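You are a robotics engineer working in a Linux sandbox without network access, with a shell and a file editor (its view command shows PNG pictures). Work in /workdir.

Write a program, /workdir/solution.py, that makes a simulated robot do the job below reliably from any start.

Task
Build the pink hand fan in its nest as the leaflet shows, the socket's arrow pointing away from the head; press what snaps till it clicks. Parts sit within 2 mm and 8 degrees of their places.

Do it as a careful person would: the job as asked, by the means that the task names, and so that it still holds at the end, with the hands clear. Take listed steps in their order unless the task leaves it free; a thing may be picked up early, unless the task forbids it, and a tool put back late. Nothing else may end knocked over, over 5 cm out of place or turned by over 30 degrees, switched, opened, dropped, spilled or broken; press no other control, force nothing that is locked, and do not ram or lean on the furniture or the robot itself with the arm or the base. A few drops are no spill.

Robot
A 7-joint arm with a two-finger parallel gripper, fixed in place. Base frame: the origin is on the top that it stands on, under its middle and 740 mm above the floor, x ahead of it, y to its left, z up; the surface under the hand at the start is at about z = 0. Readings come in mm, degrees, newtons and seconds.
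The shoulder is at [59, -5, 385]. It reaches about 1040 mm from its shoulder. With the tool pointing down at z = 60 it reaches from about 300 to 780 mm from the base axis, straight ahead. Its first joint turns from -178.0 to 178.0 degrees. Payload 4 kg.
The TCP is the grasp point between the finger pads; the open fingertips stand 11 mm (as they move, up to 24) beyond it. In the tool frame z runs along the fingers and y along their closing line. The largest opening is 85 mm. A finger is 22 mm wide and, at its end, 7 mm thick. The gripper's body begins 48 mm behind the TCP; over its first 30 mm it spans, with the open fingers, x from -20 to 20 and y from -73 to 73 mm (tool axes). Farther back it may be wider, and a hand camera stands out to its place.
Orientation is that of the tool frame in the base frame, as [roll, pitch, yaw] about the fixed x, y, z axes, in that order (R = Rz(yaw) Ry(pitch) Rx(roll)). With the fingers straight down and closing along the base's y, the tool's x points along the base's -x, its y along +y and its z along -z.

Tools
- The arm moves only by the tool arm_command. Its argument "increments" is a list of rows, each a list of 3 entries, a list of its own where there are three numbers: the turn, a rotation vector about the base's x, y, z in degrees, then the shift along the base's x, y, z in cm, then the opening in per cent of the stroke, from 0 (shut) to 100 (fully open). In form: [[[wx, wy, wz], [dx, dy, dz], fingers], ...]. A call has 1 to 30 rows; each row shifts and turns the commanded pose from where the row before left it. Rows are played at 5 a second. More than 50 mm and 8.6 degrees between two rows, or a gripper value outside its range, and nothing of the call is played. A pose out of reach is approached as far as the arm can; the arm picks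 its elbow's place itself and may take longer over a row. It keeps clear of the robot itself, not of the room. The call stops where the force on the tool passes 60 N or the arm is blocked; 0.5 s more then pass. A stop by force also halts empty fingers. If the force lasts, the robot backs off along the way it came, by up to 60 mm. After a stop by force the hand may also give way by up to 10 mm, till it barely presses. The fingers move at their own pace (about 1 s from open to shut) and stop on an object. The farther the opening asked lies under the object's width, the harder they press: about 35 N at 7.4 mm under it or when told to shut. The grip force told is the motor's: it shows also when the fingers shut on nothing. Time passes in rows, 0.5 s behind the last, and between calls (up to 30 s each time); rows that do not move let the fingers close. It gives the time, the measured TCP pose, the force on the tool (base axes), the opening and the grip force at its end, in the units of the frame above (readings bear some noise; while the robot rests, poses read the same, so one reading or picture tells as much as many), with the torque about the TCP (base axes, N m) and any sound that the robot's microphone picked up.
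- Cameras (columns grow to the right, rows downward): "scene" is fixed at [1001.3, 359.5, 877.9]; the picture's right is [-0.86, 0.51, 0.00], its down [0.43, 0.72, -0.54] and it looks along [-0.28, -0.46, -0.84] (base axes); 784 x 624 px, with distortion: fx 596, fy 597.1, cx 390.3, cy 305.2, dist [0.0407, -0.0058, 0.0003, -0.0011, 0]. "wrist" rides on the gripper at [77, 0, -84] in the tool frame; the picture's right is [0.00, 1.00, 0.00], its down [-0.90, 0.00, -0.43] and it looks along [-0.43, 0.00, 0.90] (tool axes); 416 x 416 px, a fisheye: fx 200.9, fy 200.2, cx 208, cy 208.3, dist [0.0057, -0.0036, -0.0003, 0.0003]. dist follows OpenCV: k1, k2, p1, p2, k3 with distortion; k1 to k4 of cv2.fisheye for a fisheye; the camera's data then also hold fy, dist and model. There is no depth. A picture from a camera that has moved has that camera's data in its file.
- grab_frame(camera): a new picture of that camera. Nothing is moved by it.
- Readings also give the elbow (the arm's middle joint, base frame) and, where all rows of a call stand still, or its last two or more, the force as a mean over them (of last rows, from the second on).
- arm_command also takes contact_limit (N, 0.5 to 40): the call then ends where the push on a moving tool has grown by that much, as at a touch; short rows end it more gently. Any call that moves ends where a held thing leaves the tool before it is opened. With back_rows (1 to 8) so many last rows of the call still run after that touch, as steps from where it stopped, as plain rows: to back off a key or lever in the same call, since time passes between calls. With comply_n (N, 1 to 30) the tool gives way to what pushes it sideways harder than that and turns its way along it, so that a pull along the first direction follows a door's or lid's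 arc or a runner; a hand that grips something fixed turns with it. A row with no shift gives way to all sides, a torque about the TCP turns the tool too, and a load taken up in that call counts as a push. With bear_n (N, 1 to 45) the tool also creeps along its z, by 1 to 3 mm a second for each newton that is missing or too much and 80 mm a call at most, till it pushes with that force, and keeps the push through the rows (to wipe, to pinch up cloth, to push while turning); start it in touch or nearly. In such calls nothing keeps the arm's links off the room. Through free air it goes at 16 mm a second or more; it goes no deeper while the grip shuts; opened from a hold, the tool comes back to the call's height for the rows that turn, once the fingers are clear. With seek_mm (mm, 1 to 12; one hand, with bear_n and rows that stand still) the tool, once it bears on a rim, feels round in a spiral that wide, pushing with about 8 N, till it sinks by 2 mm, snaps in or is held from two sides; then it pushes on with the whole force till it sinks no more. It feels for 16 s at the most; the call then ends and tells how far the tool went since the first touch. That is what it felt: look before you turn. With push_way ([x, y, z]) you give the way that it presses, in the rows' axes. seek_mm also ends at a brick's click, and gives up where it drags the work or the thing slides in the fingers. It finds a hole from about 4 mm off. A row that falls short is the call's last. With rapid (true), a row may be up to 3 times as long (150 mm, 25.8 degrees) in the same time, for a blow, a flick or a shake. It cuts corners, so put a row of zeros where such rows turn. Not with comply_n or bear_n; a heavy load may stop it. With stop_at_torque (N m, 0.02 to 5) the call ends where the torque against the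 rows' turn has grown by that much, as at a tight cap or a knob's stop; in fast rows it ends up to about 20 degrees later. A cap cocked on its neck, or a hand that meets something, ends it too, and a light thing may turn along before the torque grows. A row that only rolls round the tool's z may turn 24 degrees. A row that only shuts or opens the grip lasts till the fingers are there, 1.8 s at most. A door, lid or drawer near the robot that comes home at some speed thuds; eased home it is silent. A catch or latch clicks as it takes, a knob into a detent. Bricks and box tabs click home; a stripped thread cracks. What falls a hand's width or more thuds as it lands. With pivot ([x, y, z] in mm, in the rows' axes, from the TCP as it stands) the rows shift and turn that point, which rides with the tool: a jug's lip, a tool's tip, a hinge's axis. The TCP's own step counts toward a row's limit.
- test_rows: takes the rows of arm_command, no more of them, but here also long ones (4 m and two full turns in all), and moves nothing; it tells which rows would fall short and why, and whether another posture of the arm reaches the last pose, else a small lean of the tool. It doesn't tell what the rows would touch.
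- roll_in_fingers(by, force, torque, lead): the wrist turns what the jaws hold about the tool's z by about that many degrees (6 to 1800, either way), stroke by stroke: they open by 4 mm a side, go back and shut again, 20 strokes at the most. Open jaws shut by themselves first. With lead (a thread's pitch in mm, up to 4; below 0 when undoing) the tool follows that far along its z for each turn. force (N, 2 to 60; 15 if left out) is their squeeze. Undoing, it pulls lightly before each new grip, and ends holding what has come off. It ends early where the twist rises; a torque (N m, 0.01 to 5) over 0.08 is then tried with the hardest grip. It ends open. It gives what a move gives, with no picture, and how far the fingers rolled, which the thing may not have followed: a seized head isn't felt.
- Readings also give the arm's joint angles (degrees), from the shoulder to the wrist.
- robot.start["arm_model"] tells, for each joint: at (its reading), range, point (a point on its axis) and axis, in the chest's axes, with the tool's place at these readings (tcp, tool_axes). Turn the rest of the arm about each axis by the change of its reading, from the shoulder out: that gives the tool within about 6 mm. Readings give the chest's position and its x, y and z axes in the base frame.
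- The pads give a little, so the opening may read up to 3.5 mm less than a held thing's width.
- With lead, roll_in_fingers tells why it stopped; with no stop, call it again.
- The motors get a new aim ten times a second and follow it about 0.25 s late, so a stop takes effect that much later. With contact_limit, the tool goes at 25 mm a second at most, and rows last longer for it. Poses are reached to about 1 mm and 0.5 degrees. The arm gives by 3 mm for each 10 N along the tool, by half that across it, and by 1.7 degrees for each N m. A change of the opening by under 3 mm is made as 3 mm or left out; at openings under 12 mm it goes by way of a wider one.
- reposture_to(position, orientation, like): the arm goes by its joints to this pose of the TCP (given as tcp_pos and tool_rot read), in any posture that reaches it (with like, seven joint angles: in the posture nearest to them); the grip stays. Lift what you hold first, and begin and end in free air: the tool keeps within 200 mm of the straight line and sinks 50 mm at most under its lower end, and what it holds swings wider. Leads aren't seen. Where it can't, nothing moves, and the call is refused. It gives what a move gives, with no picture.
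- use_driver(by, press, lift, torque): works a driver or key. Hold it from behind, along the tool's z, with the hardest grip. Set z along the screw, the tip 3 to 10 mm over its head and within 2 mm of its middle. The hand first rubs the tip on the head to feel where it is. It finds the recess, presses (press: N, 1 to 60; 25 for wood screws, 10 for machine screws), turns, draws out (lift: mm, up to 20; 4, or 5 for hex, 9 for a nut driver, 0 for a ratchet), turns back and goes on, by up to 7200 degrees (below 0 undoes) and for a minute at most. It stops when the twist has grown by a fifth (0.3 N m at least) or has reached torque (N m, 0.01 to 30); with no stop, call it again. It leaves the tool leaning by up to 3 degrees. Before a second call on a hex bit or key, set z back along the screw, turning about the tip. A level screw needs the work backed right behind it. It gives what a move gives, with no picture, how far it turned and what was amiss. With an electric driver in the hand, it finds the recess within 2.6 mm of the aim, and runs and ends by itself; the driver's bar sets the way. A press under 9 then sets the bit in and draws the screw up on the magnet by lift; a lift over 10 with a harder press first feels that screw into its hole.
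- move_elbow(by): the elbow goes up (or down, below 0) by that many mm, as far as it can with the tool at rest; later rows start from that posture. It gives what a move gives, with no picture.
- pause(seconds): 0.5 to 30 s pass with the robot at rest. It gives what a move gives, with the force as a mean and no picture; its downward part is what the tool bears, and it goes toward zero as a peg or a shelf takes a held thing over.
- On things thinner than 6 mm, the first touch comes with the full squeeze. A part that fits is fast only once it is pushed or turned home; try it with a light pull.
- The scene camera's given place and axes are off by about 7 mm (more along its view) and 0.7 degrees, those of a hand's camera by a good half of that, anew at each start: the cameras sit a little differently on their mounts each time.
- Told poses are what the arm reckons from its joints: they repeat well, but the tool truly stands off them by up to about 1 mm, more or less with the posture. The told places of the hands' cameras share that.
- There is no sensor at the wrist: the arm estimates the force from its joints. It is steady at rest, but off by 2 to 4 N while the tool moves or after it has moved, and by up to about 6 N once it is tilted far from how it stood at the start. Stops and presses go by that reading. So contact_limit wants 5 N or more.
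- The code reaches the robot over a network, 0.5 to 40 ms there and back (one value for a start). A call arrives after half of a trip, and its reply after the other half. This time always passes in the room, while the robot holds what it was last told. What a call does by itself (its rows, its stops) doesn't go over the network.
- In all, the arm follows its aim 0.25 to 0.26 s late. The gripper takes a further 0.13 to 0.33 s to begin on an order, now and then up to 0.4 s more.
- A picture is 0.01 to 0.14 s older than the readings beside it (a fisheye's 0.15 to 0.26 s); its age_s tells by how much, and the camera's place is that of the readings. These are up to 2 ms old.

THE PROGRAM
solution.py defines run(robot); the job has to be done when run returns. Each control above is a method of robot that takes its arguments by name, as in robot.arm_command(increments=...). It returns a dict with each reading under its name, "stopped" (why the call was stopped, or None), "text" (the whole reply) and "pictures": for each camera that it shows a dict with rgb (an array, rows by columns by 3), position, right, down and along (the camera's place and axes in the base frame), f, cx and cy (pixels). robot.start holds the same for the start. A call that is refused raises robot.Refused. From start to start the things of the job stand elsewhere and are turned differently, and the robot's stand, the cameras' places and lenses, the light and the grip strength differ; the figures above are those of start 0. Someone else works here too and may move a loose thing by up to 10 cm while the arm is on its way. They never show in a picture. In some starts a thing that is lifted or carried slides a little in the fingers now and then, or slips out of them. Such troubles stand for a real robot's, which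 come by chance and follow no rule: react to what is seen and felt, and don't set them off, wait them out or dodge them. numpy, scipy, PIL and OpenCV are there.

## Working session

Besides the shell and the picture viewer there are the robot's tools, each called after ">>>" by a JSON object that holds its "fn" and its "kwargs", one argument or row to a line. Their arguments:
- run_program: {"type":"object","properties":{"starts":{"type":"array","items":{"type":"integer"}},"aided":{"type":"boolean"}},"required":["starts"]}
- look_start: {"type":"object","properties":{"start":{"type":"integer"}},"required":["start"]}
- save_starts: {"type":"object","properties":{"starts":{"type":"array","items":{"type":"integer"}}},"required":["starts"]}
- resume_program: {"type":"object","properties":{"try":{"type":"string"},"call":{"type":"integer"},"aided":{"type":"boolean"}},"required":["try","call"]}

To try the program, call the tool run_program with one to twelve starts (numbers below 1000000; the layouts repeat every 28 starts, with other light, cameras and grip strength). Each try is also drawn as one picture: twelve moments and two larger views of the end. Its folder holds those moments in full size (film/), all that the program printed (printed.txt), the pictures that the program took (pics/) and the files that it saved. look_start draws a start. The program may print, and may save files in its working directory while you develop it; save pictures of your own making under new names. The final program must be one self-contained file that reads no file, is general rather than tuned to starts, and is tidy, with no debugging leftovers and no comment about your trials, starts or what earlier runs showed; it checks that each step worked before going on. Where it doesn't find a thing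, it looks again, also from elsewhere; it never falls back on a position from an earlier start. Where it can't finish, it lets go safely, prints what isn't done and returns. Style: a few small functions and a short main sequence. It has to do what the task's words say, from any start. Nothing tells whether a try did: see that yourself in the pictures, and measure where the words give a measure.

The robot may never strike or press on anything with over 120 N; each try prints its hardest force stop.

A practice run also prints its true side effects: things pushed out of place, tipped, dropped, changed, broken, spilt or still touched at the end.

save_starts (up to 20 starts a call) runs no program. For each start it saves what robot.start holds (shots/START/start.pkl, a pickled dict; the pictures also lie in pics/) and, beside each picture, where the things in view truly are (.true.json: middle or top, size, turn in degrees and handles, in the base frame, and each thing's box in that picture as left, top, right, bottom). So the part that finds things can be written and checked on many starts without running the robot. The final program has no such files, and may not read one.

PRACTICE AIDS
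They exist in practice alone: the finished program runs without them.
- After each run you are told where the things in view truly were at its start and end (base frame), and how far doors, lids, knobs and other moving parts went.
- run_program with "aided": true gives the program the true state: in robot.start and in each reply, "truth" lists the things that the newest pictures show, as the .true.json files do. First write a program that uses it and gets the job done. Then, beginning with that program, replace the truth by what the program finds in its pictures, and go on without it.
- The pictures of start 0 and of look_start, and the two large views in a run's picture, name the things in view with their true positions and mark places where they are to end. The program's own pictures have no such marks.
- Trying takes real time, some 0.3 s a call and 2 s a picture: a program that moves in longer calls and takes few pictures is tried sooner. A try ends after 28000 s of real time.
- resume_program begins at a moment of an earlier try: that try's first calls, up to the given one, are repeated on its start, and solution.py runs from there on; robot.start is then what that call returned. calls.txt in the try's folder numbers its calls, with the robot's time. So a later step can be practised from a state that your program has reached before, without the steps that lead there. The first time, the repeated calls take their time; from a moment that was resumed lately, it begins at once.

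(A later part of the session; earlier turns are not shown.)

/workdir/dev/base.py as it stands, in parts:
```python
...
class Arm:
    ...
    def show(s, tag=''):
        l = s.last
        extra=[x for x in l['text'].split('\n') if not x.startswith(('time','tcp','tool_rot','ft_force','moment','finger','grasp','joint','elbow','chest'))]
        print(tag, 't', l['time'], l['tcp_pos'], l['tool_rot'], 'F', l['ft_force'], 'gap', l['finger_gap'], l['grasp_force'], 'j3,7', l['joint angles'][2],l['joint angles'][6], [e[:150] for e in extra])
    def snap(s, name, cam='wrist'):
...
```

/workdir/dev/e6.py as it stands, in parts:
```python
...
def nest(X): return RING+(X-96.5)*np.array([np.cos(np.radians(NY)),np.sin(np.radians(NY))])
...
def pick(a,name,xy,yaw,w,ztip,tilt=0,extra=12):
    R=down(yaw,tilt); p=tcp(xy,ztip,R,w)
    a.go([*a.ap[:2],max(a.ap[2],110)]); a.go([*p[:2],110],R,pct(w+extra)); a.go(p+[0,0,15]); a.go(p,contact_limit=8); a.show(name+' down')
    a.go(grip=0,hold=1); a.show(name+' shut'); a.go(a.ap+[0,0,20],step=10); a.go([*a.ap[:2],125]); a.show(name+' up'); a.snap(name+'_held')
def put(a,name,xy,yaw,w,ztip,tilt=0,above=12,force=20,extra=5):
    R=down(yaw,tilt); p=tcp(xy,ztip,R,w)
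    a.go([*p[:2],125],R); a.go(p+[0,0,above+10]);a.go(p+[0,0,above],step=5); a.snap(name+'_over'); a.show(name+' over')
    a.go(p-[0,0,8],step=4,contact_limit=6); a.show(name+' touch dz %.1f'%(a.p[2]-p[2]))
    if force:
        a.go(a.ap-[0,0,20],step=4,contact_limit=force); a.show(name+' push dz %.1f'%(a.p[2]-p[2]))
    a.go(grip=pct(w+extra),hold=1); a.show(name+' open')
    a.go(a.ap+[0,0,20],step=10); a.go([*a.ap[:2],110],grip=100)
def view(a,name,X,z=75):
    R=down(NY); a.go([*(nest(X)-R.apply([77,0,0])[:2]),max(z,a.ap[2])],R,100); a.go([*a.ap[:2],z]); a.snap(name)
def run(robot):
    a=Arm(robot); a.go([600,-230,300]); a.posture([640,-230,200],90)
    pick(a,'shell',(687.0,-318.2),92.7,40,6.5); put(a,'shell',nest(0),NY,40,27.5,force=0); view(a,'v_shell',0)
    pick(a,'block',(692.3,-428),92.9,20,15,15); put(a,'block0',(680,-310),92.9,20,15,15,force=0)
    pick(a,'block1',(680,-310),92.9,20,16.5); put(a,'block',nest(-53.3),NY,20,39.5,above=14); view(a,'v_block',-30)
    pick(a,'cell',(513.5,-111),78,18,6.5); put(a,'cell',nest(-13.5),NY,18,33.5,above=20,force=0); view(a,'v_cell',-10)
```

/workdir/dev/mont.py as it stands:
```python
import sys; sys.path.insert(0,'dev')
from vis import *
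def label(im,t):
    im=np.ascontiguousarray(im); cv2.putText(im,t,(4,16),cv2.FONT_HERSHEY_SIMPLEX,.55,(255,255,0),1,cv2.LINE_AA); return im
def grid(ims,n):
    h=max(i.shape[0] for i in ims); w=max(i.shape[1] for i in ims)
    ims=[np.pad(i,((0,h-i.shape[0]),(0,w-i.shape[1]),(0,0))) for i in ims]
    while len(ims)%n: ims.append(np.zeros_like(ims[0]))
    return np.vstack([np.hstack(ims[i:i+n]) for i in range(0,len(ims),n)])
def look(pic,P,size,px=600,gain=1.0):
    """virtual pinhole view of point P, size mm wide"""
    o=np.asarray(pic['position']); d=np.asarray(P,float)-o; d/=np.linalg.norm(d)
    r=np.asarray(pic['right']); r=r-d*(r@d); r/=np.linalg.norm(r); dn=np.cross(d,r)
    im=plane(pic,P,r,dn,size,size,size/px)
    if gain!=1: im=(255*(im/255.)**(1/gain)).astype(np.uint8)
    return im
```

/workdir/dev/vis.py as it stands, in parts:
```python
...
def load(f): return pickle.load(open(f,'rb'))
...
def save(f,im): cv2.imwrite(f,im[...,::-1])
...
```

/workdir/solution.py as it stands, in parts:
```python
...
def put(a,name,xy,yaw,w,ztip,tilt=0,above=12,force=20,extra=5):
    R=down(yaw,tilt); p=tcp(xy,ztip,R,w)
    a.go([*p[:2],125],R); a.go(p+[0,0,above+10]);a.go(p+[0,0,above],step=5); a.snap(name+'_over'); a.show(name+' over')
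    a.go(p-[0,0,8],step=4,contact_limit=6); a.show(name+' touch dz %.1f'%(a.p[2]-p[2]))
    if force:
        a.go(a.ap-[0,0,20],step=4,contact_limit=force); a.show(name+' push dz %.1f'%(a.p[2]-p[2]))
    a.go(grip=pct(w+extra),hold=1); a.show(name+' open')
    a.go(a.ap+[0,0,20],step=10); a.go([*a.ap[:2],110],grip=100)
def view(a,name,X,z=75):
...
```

```bash
cd /workdir; cut -c1-170 runs/010_start0/printed.txt | head -14; cat > dev/sheet.py <<'E'
from fit import *
import glob,os
D=sys.argv[1]; names=sys.argv[2:] or [os.path.basename(f)[:-4] for f in sorted(glob.glob(D+'/*.pkl'),key=os.path.getmtime)]
ims=[]
for n in names:
    p=load(f'{D}/{n}.pkl'); im=p['rgb']
    if n.startswith('v_'): im=im[10:250,88:328]
    else: im=im[130:310,118:298]
    ims.append(label(cv2.resize(im,(480,480),interpolation=cv2.INTER_CUBIC),n))
save('v/a.png',grid(ims,4))
E
python dev/sheet.py runs/010_start0 shell_held shell_over v_shell block_held block1_held block_over v_block cell_held cell_over v_cell
```

```text
shell down t 19.1 [686.9, -318.5, 28.7] [-179.8, 0.1, 92.8] F [-0.3, -0.4, 0.8] gap 52.5 0.1 j3,7 8.2 122.5 []
shell shut t 21.1 [686.8, -318.5, 28.9] [-179.8, 0.1, 92.8] F [-0.3, -0.3, 0.8] gap 39.9 34.3 j3,7 8.2 122.5 ['mean force: [-0.31, -0.31, 0.74]']
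shell up t 22.9 [686.0, -318.2, 124.5] [-179.8, 0.1, 92.8] F [-0.4, -0.9, 0.2] gap 39.9 34.0 j3,7 7.7 122.2 []
shell over t 29.1 [665.0, -113.2, 61.4] [179.8, 0.0, 90.0] F [-0.4, -0.5, -0.4] gap 39.9 33.8 j3,7 9.2 107.6 ['mean force: [-0.36, -0.53, -0.46]']
shell touch dz 0.3 t 30.6 [665.0, -113.5, 49.9] [179.8, 0.1, 90.0] F [0.2, 0.4, 0.9] gap 39.9 34.6 j3,7 9.0 107.5 ["stopped in row 5: the force on the tool changed by as 
shell open t 31.9 [665.0, -113.5, 49.9] [179.8, 0.1, 90.0] F [0.3, 0.3, 0.4] gap 44.9 0.0 j3,7 9.0 107.5 ['mean force: [0.25, 0.27, 0.43]']
block down t 43.2 [692.3, -421.9, 37.8] [180.0, 14.8, 92.7] F [0.9, -0.5, 0.7] gap 31.7 0.0 j3,7 14.7 120.3 []
block shut t 44.7 [692.4, -421.9, 37.9] [180.0, 14.8, 92.7] F [1.1, -0.5, 1.1] gap 20.1 34.5 j3,7 14.7 120.3 ['mean force: [1.02, -0.54, 0.86]']
block up t 46.5 [692.1, -422.2, 125.6] [179.8, 15.0, 92.7] F [0.7, -0.6, 0.4] gap 20.1 35.5 j3,7 14.2 121.6 []
block0 over t 53.2 [679.9, -303.5, 50.0] [179.9, 15.0, 92.7] F [1.3, -0.5, 0.4] gap 20.1 34.9 j3,7 15.6 112.0 ['mean force: [1.22, -0.46, 0.41]']
block0 touch dz -0.0 t 55.0 [680.8, -303.9, 37.9] [179.9, 15.0, 92.7] F [1.5, -0.1, 1.9] gap 20.1 34.6 j3,7 15.4 111.6 ["stopped in row 6: the force on the tool changed b
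block0 open t 56.1 [679.7, -303.6, 37.7] [179.9, 15.0, 92.7] F [1.6, -0.7, 1.3] gap 24.8 0.0 j3,7 15.4 111.6 ['mean force: [1.64, -0.54, 1.46]']
block1 down t 62.0 [680.0, -309.8, 39.6] [-179.9, 0.0, 93.1] F [-0.8, -1.2, 0.4] gap 31.7 0.0 j3,7 5.6 121.9 []
block1 shut t 63.7 [680.0, -309.7, 39.8] [-179.9, 0.0, 93.1] F [-0.7, -1.3, 0.7] gap 20.1 34.9 j3,7 5.6 121.9 ['mean force: [-0.79, -1.24, 0.55]']
```

View /workdir/v/a.png

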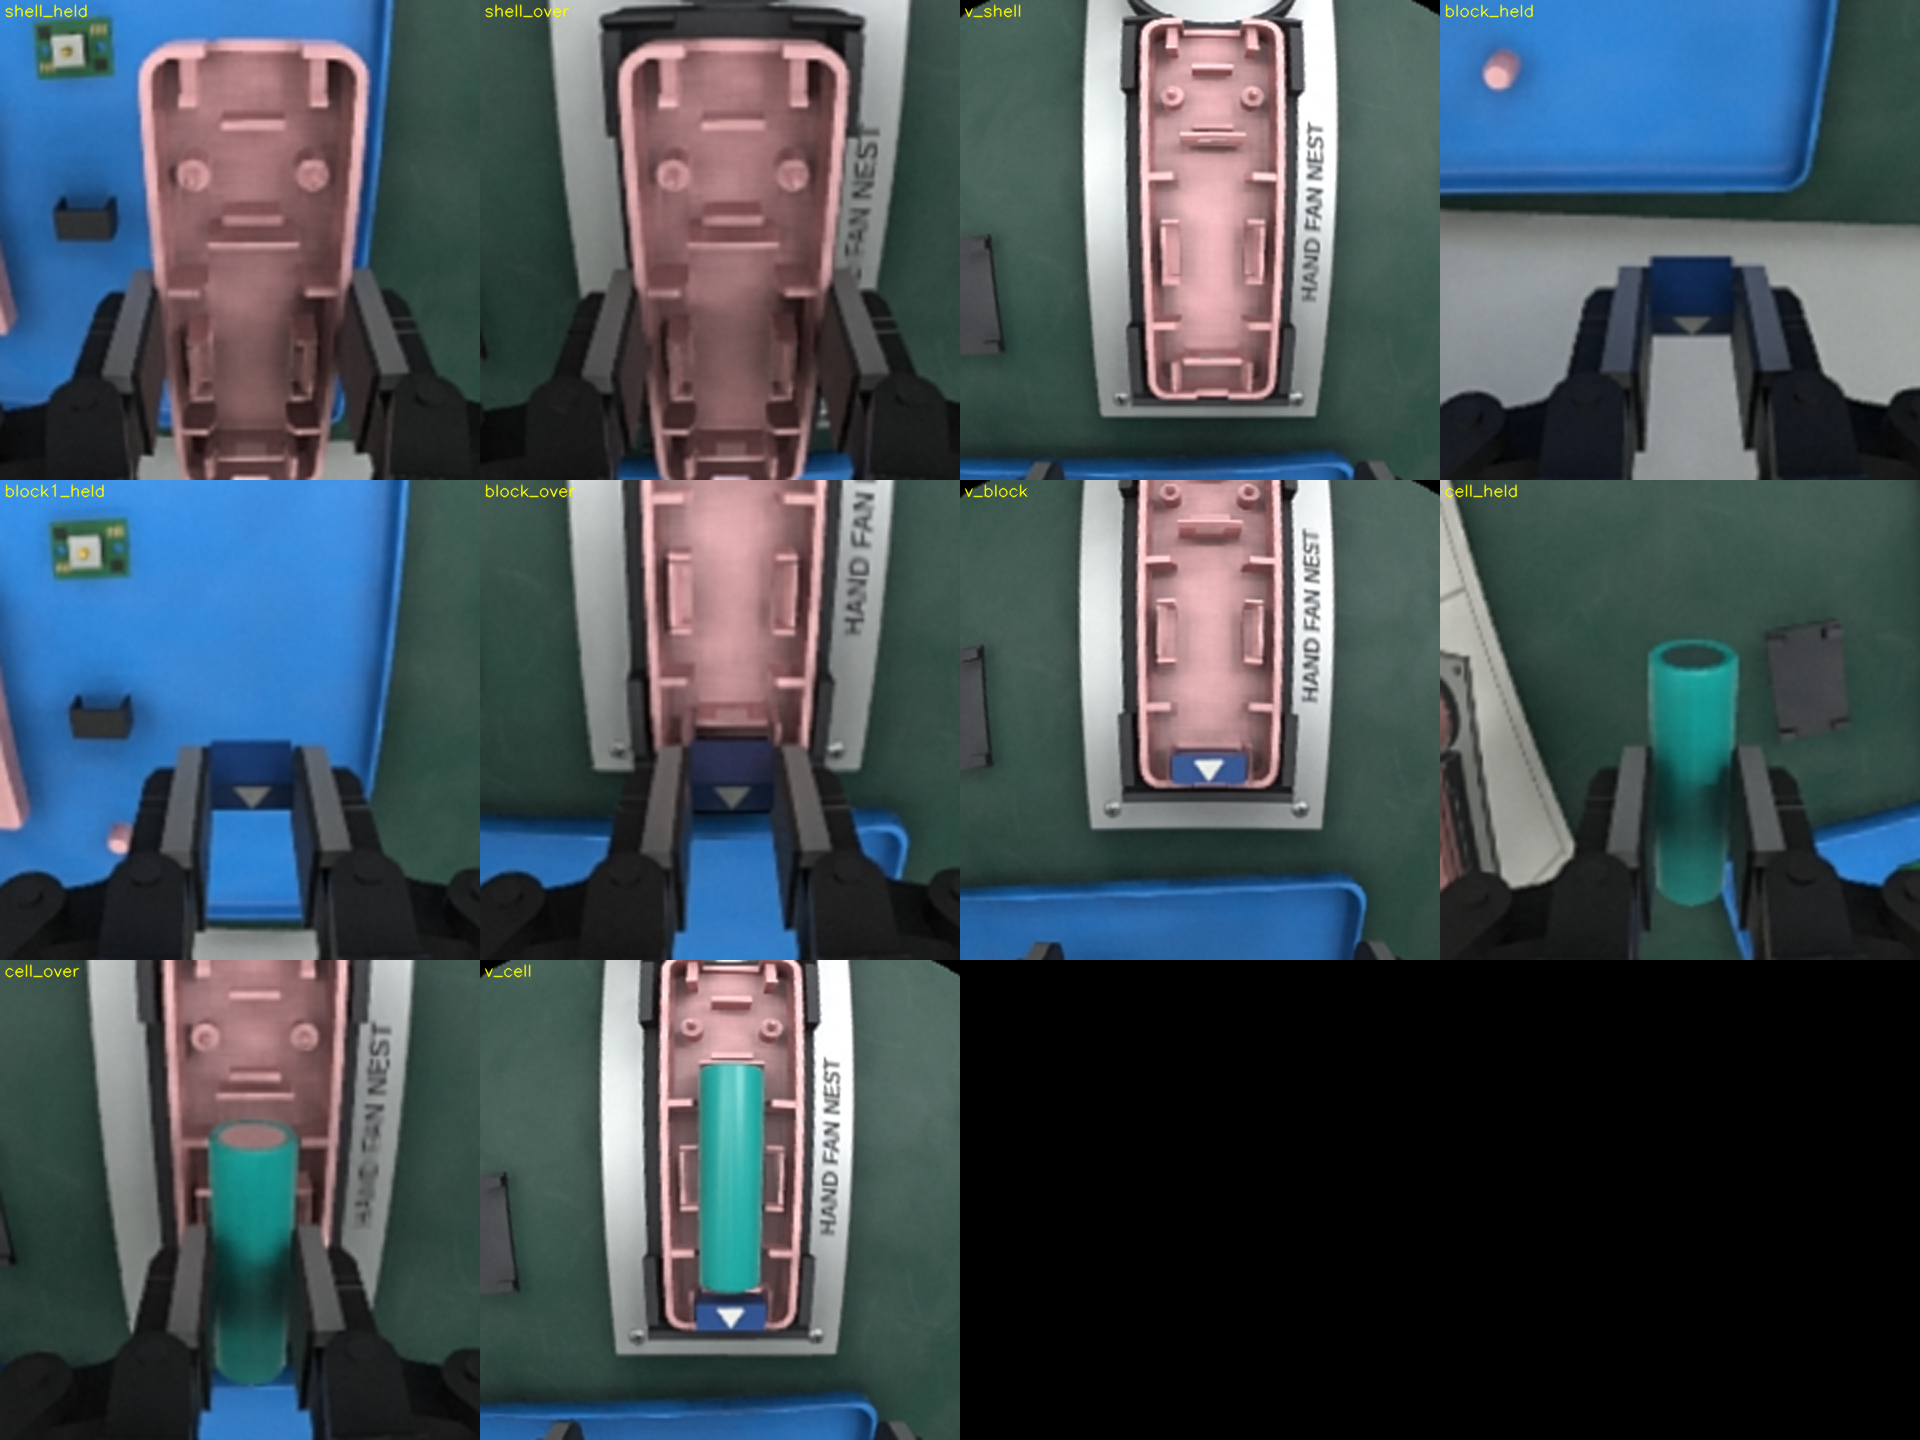

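```bash
cd /workdir; tail -2 runs/010_start0/calls.txt; python - <<'E'
s=open('dev/base.py').read()
s=s.replace("print(tag, 't', l['time'], l['tcp_pos'], l['tool_rot'], 'F', l['ft_force'], 'gap', l['finger_gap'], l['grasp_force'], 'j3,7', l['joint angles'][2],l['joint angles'][6], [e[:150] for e in extra])",
"print(tag, l['tcp_pos'], 'F', l['ft_force'], 'gap', l['finger_gap'], [e[:110] for e in extra if not e.startswith(('mean force','stopped in row')) or 'changed by as much' not in e and not e.startswith('mean')])")
open('dev/base.py','w').write(s)
s=open('dev/e6.py').read()
s=s[:s.index('def run(')].replace("a.show(name+' down')","pass").replace("; a.show(name+' up')","").replace("; a.show(name+' over')","").replace("; a.show(name+' open')","")
open('dev/exp.py','w').write(s)
E
cat > dev/e7.py <<'E'
def run(robot):
    a=Arm(robot)
    pick(a,'clip',(620.1,-345.8),92.8,24,12); put(a,'clip',nest(-13.6),NY,24,39.5,above=16); view(a,'v_clip',-10)
    pick(a,'board',(617.1,-276.2),92.7,12,8); put(a,'board',nest(34.2),NY,12,37.3,above=12,force=0); view(a,'v_board',30)
    pick(a,'button',(623.4,-416.2),92.7,12,8); put(a,'button',nest(34.2),NY,12,45.3,above=10); view(a,'v_button',30)
    pick(a,'housing',(777.1,180.2),94,55.5,38,tilt=-12); put(a,'housing',nest(96.5),NY,55.5,42,tilt=-12,above=25); view(a,'v_housing',75,95)
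E
cat dev/base.py dev/exp.py dev/e7.py > solution.py
```

```text
86 104.1 s pause
87 104.1 s grab_frame
```

>>> {"fn": "resume_program", "kwargs": {
  "try": "010_start0",
  "call": 87,
  "aided": true
}}

```text
start 0: the program ran to its end; ended at 202 s after 91 calls; force stops 0; side effects: none; picture: runs/011_start0/film.png
truly, at the start (base frame, mm): ribbed handle shell middle [688.0, -318.0, 11.0], turned 93.0 degrees; charging socket block middle [693.0, -428.0, 14.0], turned 93.0 degrees; fan battery cell middle [514.0, -111.0, 9.0], turned 78.0 degrees; switch board middle [618.0, -277.0, 10.0], turned 93.0 degrees; head housing middle [778.0, 170.0, 31.0], turned 94.0 degrees; small motor middle [787.0, 266.0, 19.0], turned 94.0 degrees; front grille middle [649.0, 149.0, 8.0], turned 94.0 degrees; cell clip middle [621.0, -347.0, 11.0], turned 93.0 degrees; button cap middle [624.0, -416.0, 10.0], turned 93.0 degrees; loose impeller middle [723.0, 248.0, 12.0], turned 94.0 degrees; display cap middle [714.0, 156.0, 8.0], turned 94.0 degrees; front ring middle [640.0, 239.0, 9.0], turned 94.0 degrees; handle cover middle [556.0, -349.0, 13.0], turned 93.0 degrees; hand fan leaflet middle [341.0, -136.0, 133.0], turned 89.0 degrees; handle parts tray middle [624.0, -346.0, 7.0], turned 93.0 degrees
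truly, at the end (base frame, mm): ribbed handle shell middle [665.0, -113.0, 32.0], turned 90.0 degrees; charging socket block middle [665.0, -167.0, 37.0], turned 89.0 degrees; fan battery cell middle [665.0, -127.0, 36.0], turned 90.0 degrees; switch board middle [665.0, -79.0, 40.0], turned 90.0 degrees; head housing middle [664.0, -27.0, 35.0], turned 90.0 degrees; small motor middle [787.0, 266.0, 19.0], turned 94.0 degrees; front grille middle [649.0, 149.0, 8.0], turned 94.0 degrees; cell clip middle [665.0, -127.0, 40.0], turned 91.0 degrees; button cap middle [665.0, -79.0, 47.0], turned 90.0 degrees; loose impeller middle [723.0, 248.0, 12.0], turned 94.0 degrees; display cap middle [714.0, 156.0, 8.0], turned 94.0 degrees; front ring middle [640.0, 239.0, 9.0], turned 94.0 degrees; handle cover middle [556.0, -349.0, 13.0], turned 93.0 degrees; handle parts tray middle [624.0, -346.0, 7.0], turned 93.0 degrees; hand fan leaflet middle [341.0, -136.0, 133.0], turned 89.0 degrees; head parts tray middle [711.0, 198.0, 7.0], turned 94.0 degrees
clip shut [620.1, -346.5, 35.5] F [-0.3, -0.8, -0.6] gap 24.1 []
clip touch dz 2.7 [664.4, -126.5, 65.8] F [0.5, 0.2, 2.4] gap 24.1 []
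clip push dz 1.4 [665.4, -126.7, 64.5] F [0.6, -0.1, 2.6] gap 24.1 ['heard: snap']
board shut [616.8, -276.5, 32.6] F [1.7, 0.2, 1.9] gap 11.9 []
board touch dz 1.4 [664.1, -79.0, 62.6] F [0.3, -1.3, 1.9] gap 11.9 []
button shut [624.3, -416.3, 32.1] F [0.2, 0.3, -1.0] gap 11.6 []
button touch dz 0.9 [665.6, -79.0, 70.1] F [-0.2, 0.3, 0.1] gap 11.6 ['heard: snap']
button push dz 0.4 [665.7, -78.4, 69.6] F [-0.7, -0.1, 0.0] gap 11.6 []
housing shut [776.8, 176.1, 56.9] F [-0.3, 1.3, -0.6] gap 54.5 []
housing touch dz -0.2 [665.3, -20.3, 60.9] F [-0.6, 1.0, 1.4] gap 54.5 []
housing push dz -0.2 [664.9, -20.3, 60.9] F [-0.7, 1.1, 1.2] gap 54.5 []
```

```bash
cd /workdir; tail -1 runs/011_start0/calls.txt; python dev/sheet.py runs/011_start0 clip_held clip_over v_clip board_held board_over v_board button_held button_over v_button housing_held housing_over v_housing
```

```text
178 201.5 s grab_frame
```

View /workdir/v/a.png

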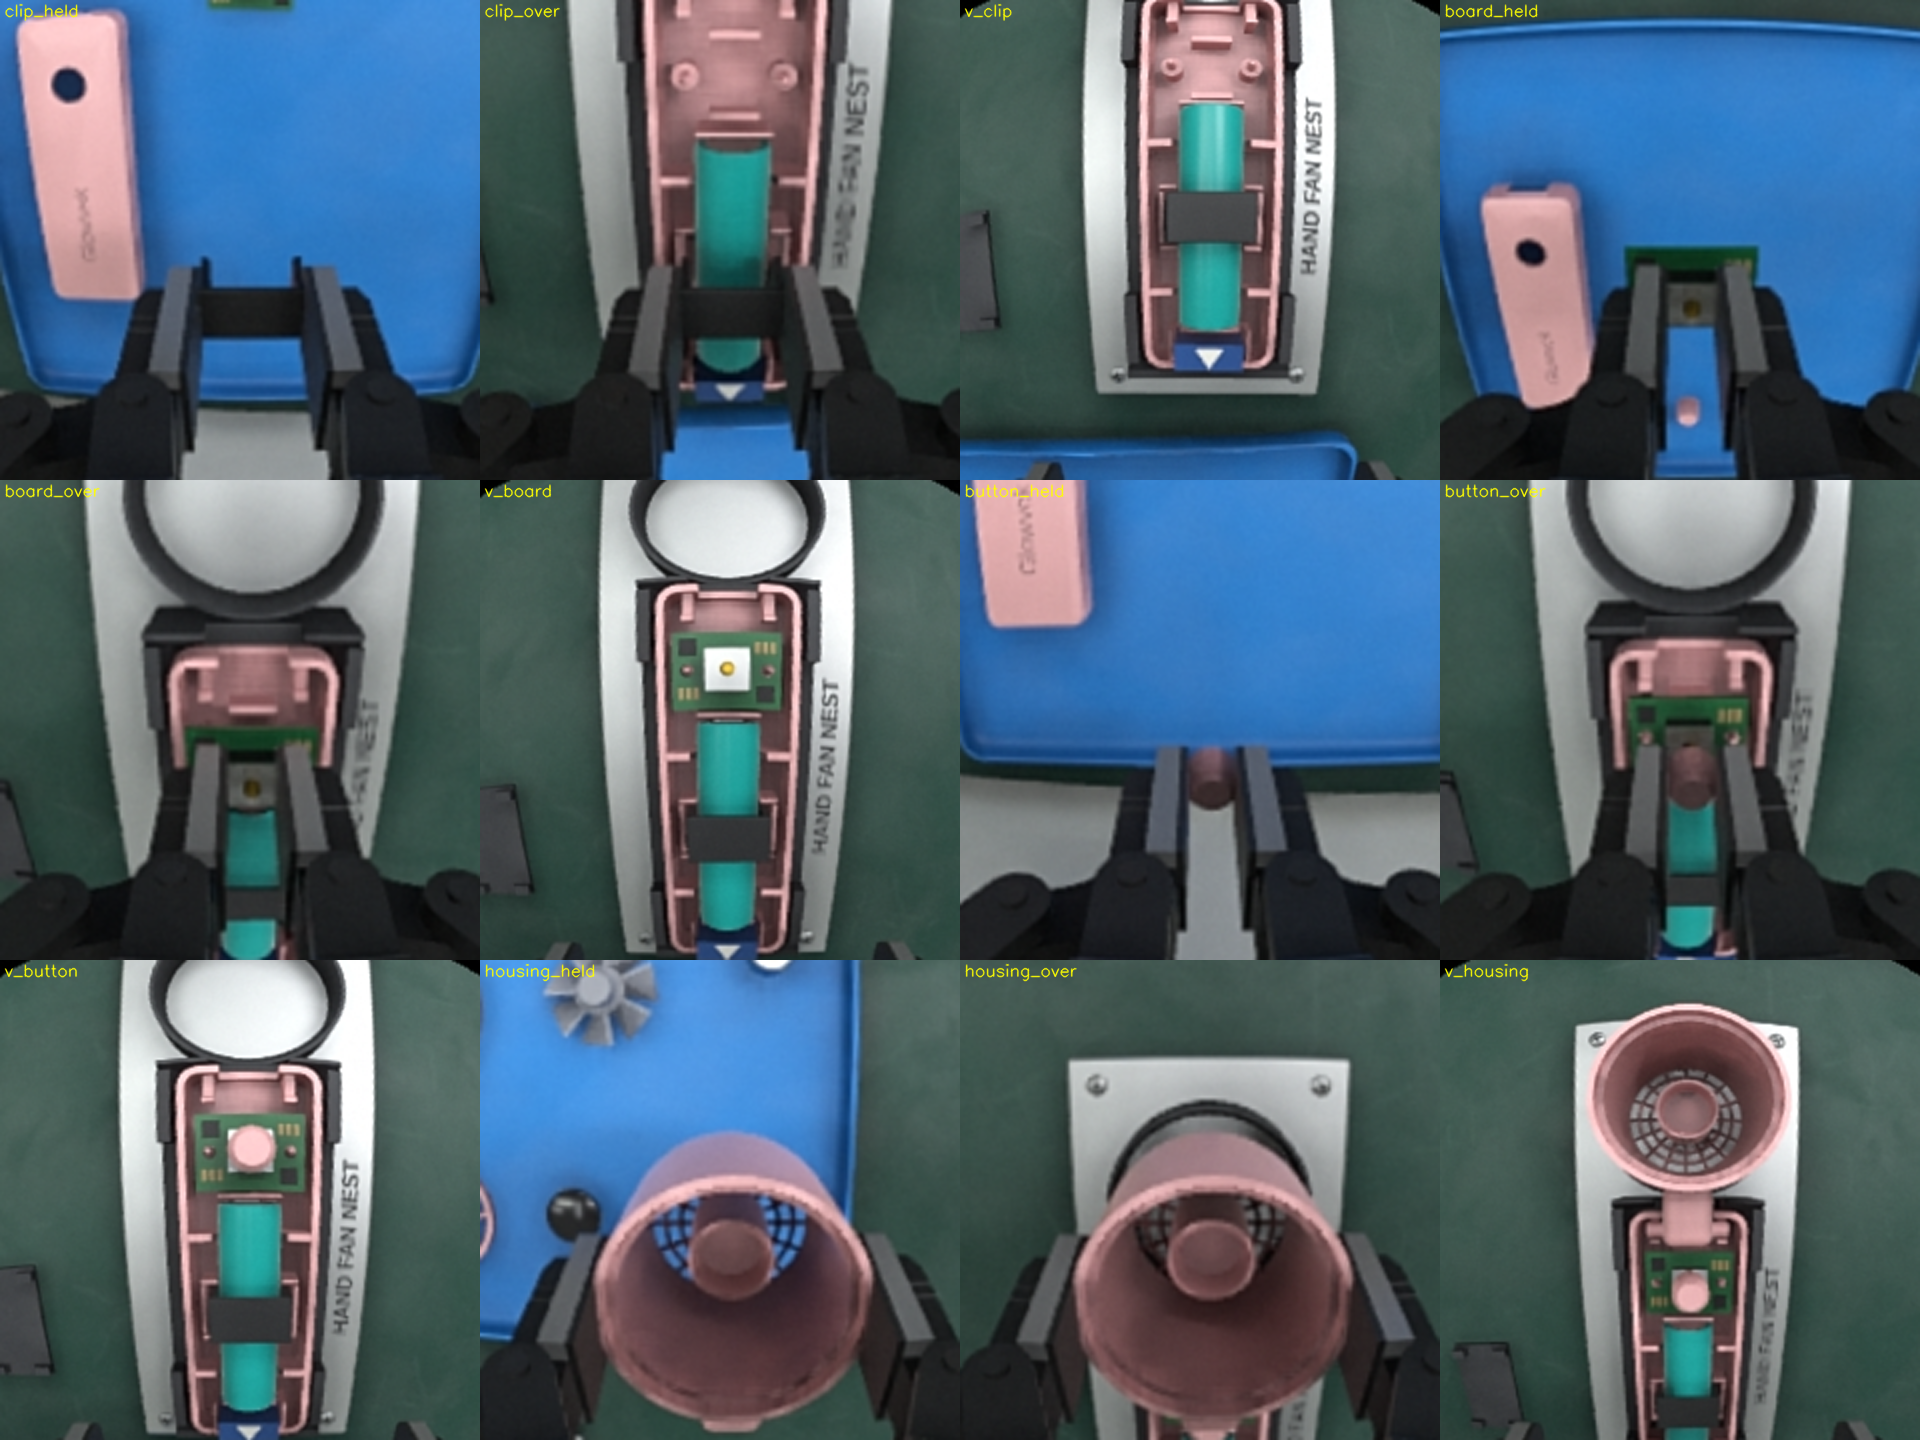

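```bash
cd /workdir; cat > dev/e8.py <<'E'
def run(robot):
    a=Arm(robot); H=nest(96.5)
    pick(a,'motor0',(786.4,265.95),20,16,16,tilt=-11); put(a,'motor0',(681,198),20,16,16,tilt=-11,force=0)
    pick(a,'motor',(681,198),90,16,19); put(a,'motor',H,NY,16,36,above=22,extra=4); view(a,'v_motor',96.5,95)
    pick(a,'imp',(722.4,248.6),90,12,15); put(a,'imp',H,NY,12,52,above=14,extra=4); view(a,'v_imp',96.5,95)
    pick(a,'grille',(648.9,149.55),90,25,8.8); put(a,'grille',H,NY,25,62,above=12); view(a,'v_grille',96.5,100)
    pick(a,'cap',(713.7,156),90,24,7.5); put(a,'cap',H,NY,24,66,above=12); view(a,'v_cap',96.5,100)
    pick(a,'ring',(640,239),90,60,6); put(a,'ring',H,NY,60,57,above=14); view(a,'v_ring',96.5,100)
    pick(a,'cover',(555.4,-348.9),92.7,40,10); put(a,'cover',nest(0),NY,40,41,above=18,force=30); view(a,'v_cover',30,105)
E
cat dev/base.py dev/exp.py dev/e8.py > solution.py
```

```text
(no output)
```

>>> {"fn": "resume_program", "kwargs": {
  "try": "011_start0",
  "call": 178,
  "aided": true
}}

```text
start 0: the program ran to its end; ended at 367 s after 156 calls; force stops 0; side effects: none; picture: runs/012_start0/film.png
truly, at the start (base frame, mm): ribbed handle shell middle [688.0, -318.0, 11.0], turned 93.0 degrees; charging socket block middle [693.0, -428.0, 14.0], turned 93.0 degrees; fan battery cell middle [514.0, -111.0, 9.0], turned 78.0 degrees; switch board middle [618.0, -277.0, 10.0], turned 93.0 degrees; head housing middle [778.0, 170.0, 31.0], turned 94.0 degrees; small motor middle [787.0, 266.0, 19.0], turned 94.0 degrees; front grille middle [649.0, 149.0, 8.0], turned 94.0 degrees; cell clip middle [621.0, -347.0, 11.0], turned 93.0 degrees; button cap middle [624.0, -416.0, 10.0], turned 93.0 degrees; loose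 impeller middle [723.0, 248.0, 12.0], turned 94.0 degrees; display cap middle [714.0, 156.0, 8.0], turned 94.0 degrees; front ring middle [640.0, 239.0, 9.0], turned 94.0 degrees; handle cover middle [556.0, -349.0, 13.0], turned 93.0 degrees; hand fan leaflet middle [341.0, -136.0, 133.0], turned 89.0 degrees; handle parts tray middle [624.0, -346.0, 7.0], turned 93.0 degrees
truly, at the end (base frame, mm): ribbed handle shell middle [665.0, -113.0, 32.0], turned 90.0 degrees; switch board middle [665.0, -79.0, 40.0], turned 90.0 degrees; head housing middle [656.0, -20.0, 41.0], turned 23.0 degrees; front grille middle [571.0, -36.0, 4.0], turned -137.0 degrees; button cap middle [665.0, -79.0, 47.0], turned 90.0 degrees; loose impeller middle [805.0, -73.0, 8.0], turned -151.0 degrees; display cap middle [735.0, -41.0, 4.0], turned -141.0 degrees; front ring middle [664.0, -17.0, 70.0], turned 95.0 degrees; handle cover middle [665.0, -113.0, 42.0], turned 90.0 degrees; handle parts tray middle [624.0, -346.0, 7.0], turned 93.0 degrees; hand fan leaflet middle [341.0, -136.0, 133.0], turned 89.0 degrees; head parts tray middle [711.0, 198.0, 7.0], turned 94.0 degrees
motor0 shut [782.2, 265.1, 40.2] F [-1.7, 1.0, -0.5] gap 15.8 []
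motor0 touch dz 0.9 [677.2, 196.2, 40.3] F [0.1, -2.3, 0.4] gap 15.8 []
motor shut [681.3, 198.8, 43.2] F [-0.7, -0.8, 0.5] gap 15.8 []
motor touch dz 5.4 [665.9, -16.4, 65.2] F [-1.0, 0.5, 1.4] gap 15.8 []
motor push dz 4.2 [665.9, -16.4, 64.0] F [0.3, 1.1, 0.9] gap 15.8 []
imp shut [721.9, 248.7, 37.7] F [0.6, 0.6, -0.1] gap 13.5 []
imp touch dz 34.4 [669.8, -15.5, 110.3] F [-1.8, 0.0, 3.4] gap 13.2 []
imp push dz 34.1 [673.3, -15.5, 110.0] F [-0.1, -0.7, 0.5] gap 13.2 []
grille shut [648.8, 149.1, 32.0] F [-0.4, -0.9, 1.0] gap 24.1 []
grille touch dz 21.6 [664.4, -16.8, 107.2] F [-0.7, 0.5, 3.1] gap 24.1 []
grille push dz 21.1 [664.4, -17.1, 106.7] F [-1.5, 0.4, 4.0] gap 24.1 []
cap shut [713.7, 156.0, 30.8] F [0.7, -0.7, -0.9] gap 23.8 []
cap touch dz 13.3 [665.6, -16.7, 102.9] F [0.7, 0.3, 2.5] gap 23.8 []
cap push dz 13.1 [668.4, -15.0, 102.7] F [-0.4, -0.6, 2.4] gap 23.8 []
ring shut [639.9, 239.2, 26.6] F [-1.8, 0.7, 4.0] gap 59.7 []
ring touch dz 13.6 [664.7, -16.1, 89.1] F [0.7, -1.5, 1.2] gap 59.1 []
ring push dz 11.9 [664.6, -16.0, 87.4] F [-0.9, -0.6, 1.1] gap 59.1 []
cover shut [555.2, -349.0, 32.1] F [-0.1, -0.4, 1.4] gap 39.9 []
cover touch dz -0.5 [665.5, -113.4, 62.6] F [-1.1, 1.4, 1.2] gap 39.9 []
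cover push dz -1.7 [665.2, -113.0, 61.4] F [-0.8, 1.3, 3.1] gap 39.9 ['heard: snap']
```

```bash
cd /workdir; tail -1 runs/012_start0/calls.txt; python dev/sheet.py runs/012_start0 motor_over v_motor imp_over v_imp grille_over v_grille cap_over v_cap ring_over v_ring cover_over v_cover
```

```text
334 366.7 s grab_frame
```

View /workdir/v/a.png

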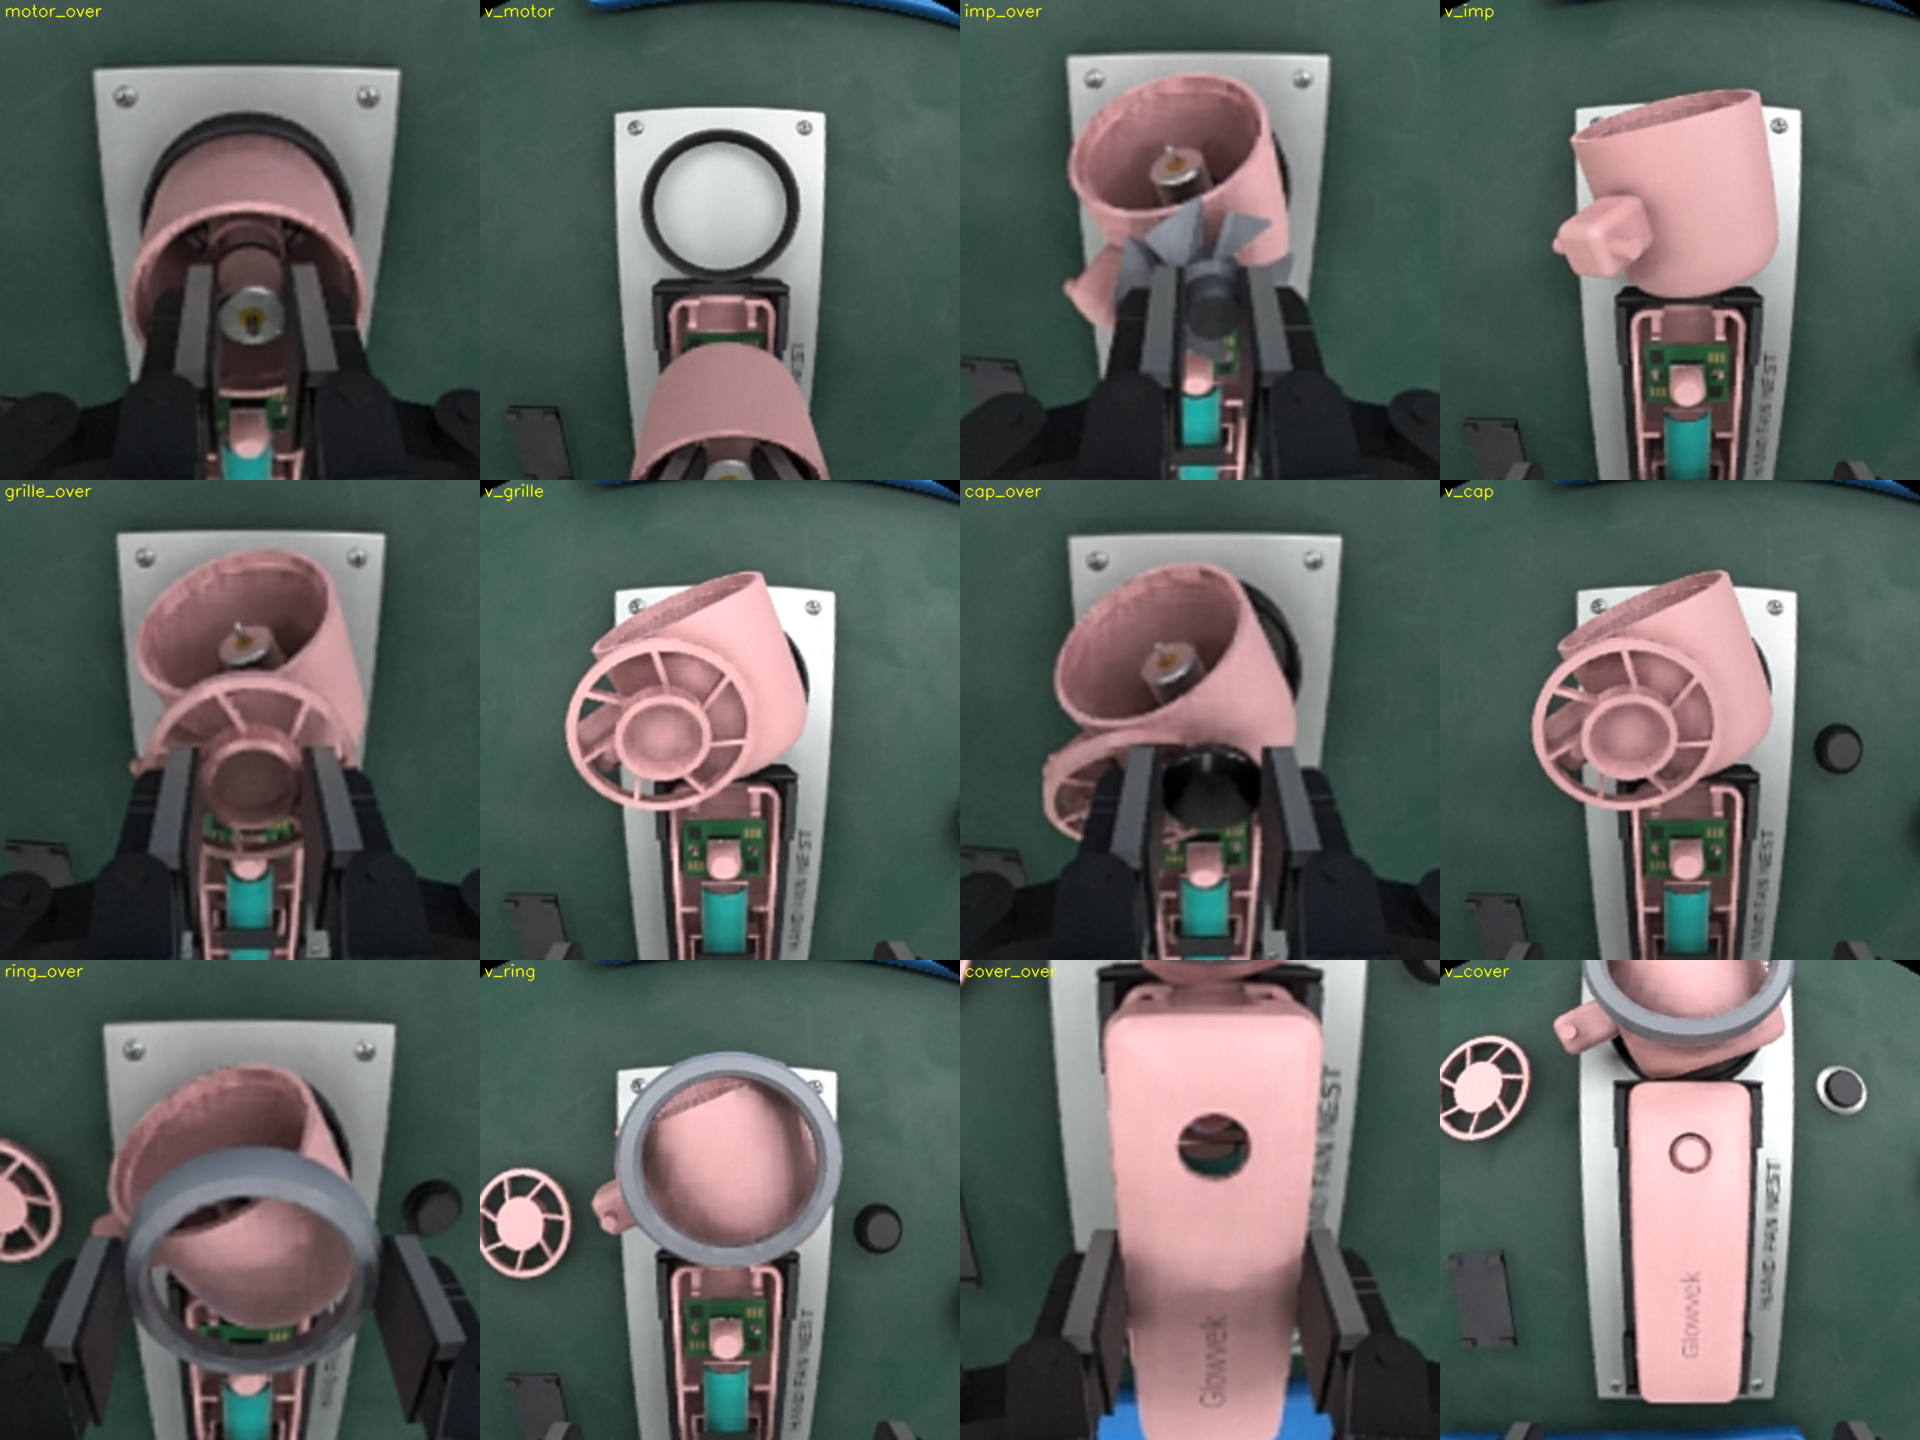

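```bash
cd /workdir; sed -i 's/a.go(\[\*a.ap\[:2\],110\],grip=100)/a.go([*a.ap[:2],110])/' dev/exp.py; sed -i 's/NY,16,36,above=22/NY,16,40,above=18/' dev/e8.py; cat dev/base.py dev/exp.py dev/e8.py > solution.py
```

```text
(no output)
```

>>> {"fn": "resume_program", "kwargs": {
  "try": "011_start0",
  "call": 178,
  "aided": true
}}

```text
start 0: the program ran to its end; ended at 363 s after 156 calls; force stops 0; side effects: none; picture: runs/013_start0/film.png
truly, at the start (base frame, mm): ribbed handle shell middle [688.0, -318.0, 11.0], turned 93.0 degrees; charging socket block middle [693.0, -428.0, 14.0], turned 93.0 degrees; fan battery cell middle [514.0, -111.0, 9.0], turned 78.0 degrees; switch board middle [618.0, -277.0, 10.0], turned 93.0 degrees; head housing middle [778.0, 170.0, 31.0], turned 94.0 degrees; small motor middle [787.0, 266.0, 19.0], turned 94.0 degrees; front grille middle [649.0, 149.0, 8.0], turned 94.0 degrees; cell clip middle [621.0, -347.0, 11.0], turned 93.0 degrees; button cap middle [624.0, -416.0, 10.0], turned 93.0 degrees; loose impeller middle [723.0, 248.0, 12.0], turned 94.0 degrees; display cap middle [714.0, 156.0, 8.0], turned 94.0 degrees; front ring middle [640.0, 239.0, 9.0], turned 94.0 degrees; handle cover middle [556.0, -349.0, 13.0], turned 93.0 degrees; hand fan leaflet middle [341.0, -136.0, 133.0], turned 89.0 degrees; handle parts tray middle [624.0, -346.0, 7.0], turned 93.0 degrees
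truly, at the end (base frame, mm): ribbed handle shell middle [665.0, -113.0, 32.0], turned 90.0 degrees; switch board middle [666.0, -79.0, 40.0], turned 90.0 degrees; head housing middle [789.0, 232.0, 29.0], turned 86.0 degrees; small motor middle [650.0, -7.0, 23.0], turned 108.0 degrees; front grille middle [667.0, -20.0, 24.0], turned 100.0 degrees; button cap middle [666.0, -79.0, 47.0], turned 90.0 degrees; loose impeller middle [723.0, 249.0, 12.0], turned 94.0 degrees; display cap middle [669.0, -22.0, 28.0], turned 91.0 degrees; front ring middle [640.0, 239.0, 9.0], turned 94.0 degrees; handle cover middle [665.0, -113.0, 42.0], turned 90.0 degrees; handle parts tray middle [624.0, -346.0, 7.0], turned 93.0 degrees; hand fan leaflet middle [341.0, -136.0, 133.0], turned 89.0 degrees; head parts tray middle [711.0, 199.0, 7.0], turned 94.0 degrees
motor0 shut [781.8, 263.9, 38.8] F [-0.7, -0.3, 0.2] gap 15.8 []
motor0 touch dz -0.6 [676.9, 196.2, 38.8] F [-1.8, 0.5, -0.6] gap 15.8 []
motor shut [681.4, 197.7, 43.1] F [-0.5, -0.2, 0.0] gap 15.8 []
motor touch dz 1.3 [665.6, -16.6, 65.1] F [0.2, 0.8, 1.4] gap 15.8 []
motor push dz 1.1 [665.6, -16.2, 64.9] F [-0.7, 0.6, 2.0] gap 15.8 []
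imp shut [727.1, 250.6, 72.6] F [-1.4, -0.8, 4.0] gap 15.8 []
imp touch dz -8.1 [664.5, -16.4, 67.8] F [-0.2, -0.5, 0.4] gap 15.8 []
imp push dz -28.3 [664.7, -16.4, 47.6] F [0.1, -0.4, -0.3] gap 15.8 []
grille shut [649.4, 149.5, 32.4] F [-0.9, -1.0, 0.5] gap 24.1 []
grille touch dz -8.6 [664.4, -16.4, 77.0] F [-0.3, 0.9, -0.6] gap 24.1 []
grille push dz -20.0 [667.0, -16.3, 65.6] F [-1.5, 1.4, 12.1] gap 24.1 []
cap shut [713.9, 155.7, 30.0] F [0.7, 0.2, 0.6] gap 23.8 []
cap touch dz -8.7 [664.8, -16.5, 80.9] F [0.3, -0.8, 0.6] gap 23.8 []
cap push dz -25.0 [664.3, -16.5, 64.6] F [-3.3, 0.1, 5.4] gap 23.8 []
ring shut [645.3, 241.0, 43.1] F [-0.5, 1.5, -0.9] gap 0.0 []
ring touch dz -7.8 [664.7, -16.2, 67.7] F [1.4, -1.0, 2.1] gap 0.0 []
ring push dz -10.9 [667.9, -15.6, 64.6] F [-0.5, 1.0, 2.5] gap 0.0 []
cover shut [555.5, -349.2, 32.2] F [-0.6, -0.9, 0.8] gap 39.9 []
cover touch dz -0.2 [665.8, -113.0, 62.9] F [-1.4, -0.1, 0.4] gap 39.9 []
cover push dz -1.4 [665.5, -113.0, 61.7] F [-1.4, -0.1, 1.2] gap 39.9 ['heard: snap']
```

```bash
cd /workdir; tail -1 runs/013_start0/calls.txt; python dev/sheet.py runs/013_start0 motor_over v_motor imp_over v_imp grille_over v_grille cap_over v_cap ring_over v_ring cover_over v_cover
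```

```text
334 362.5 s grab_frame
```

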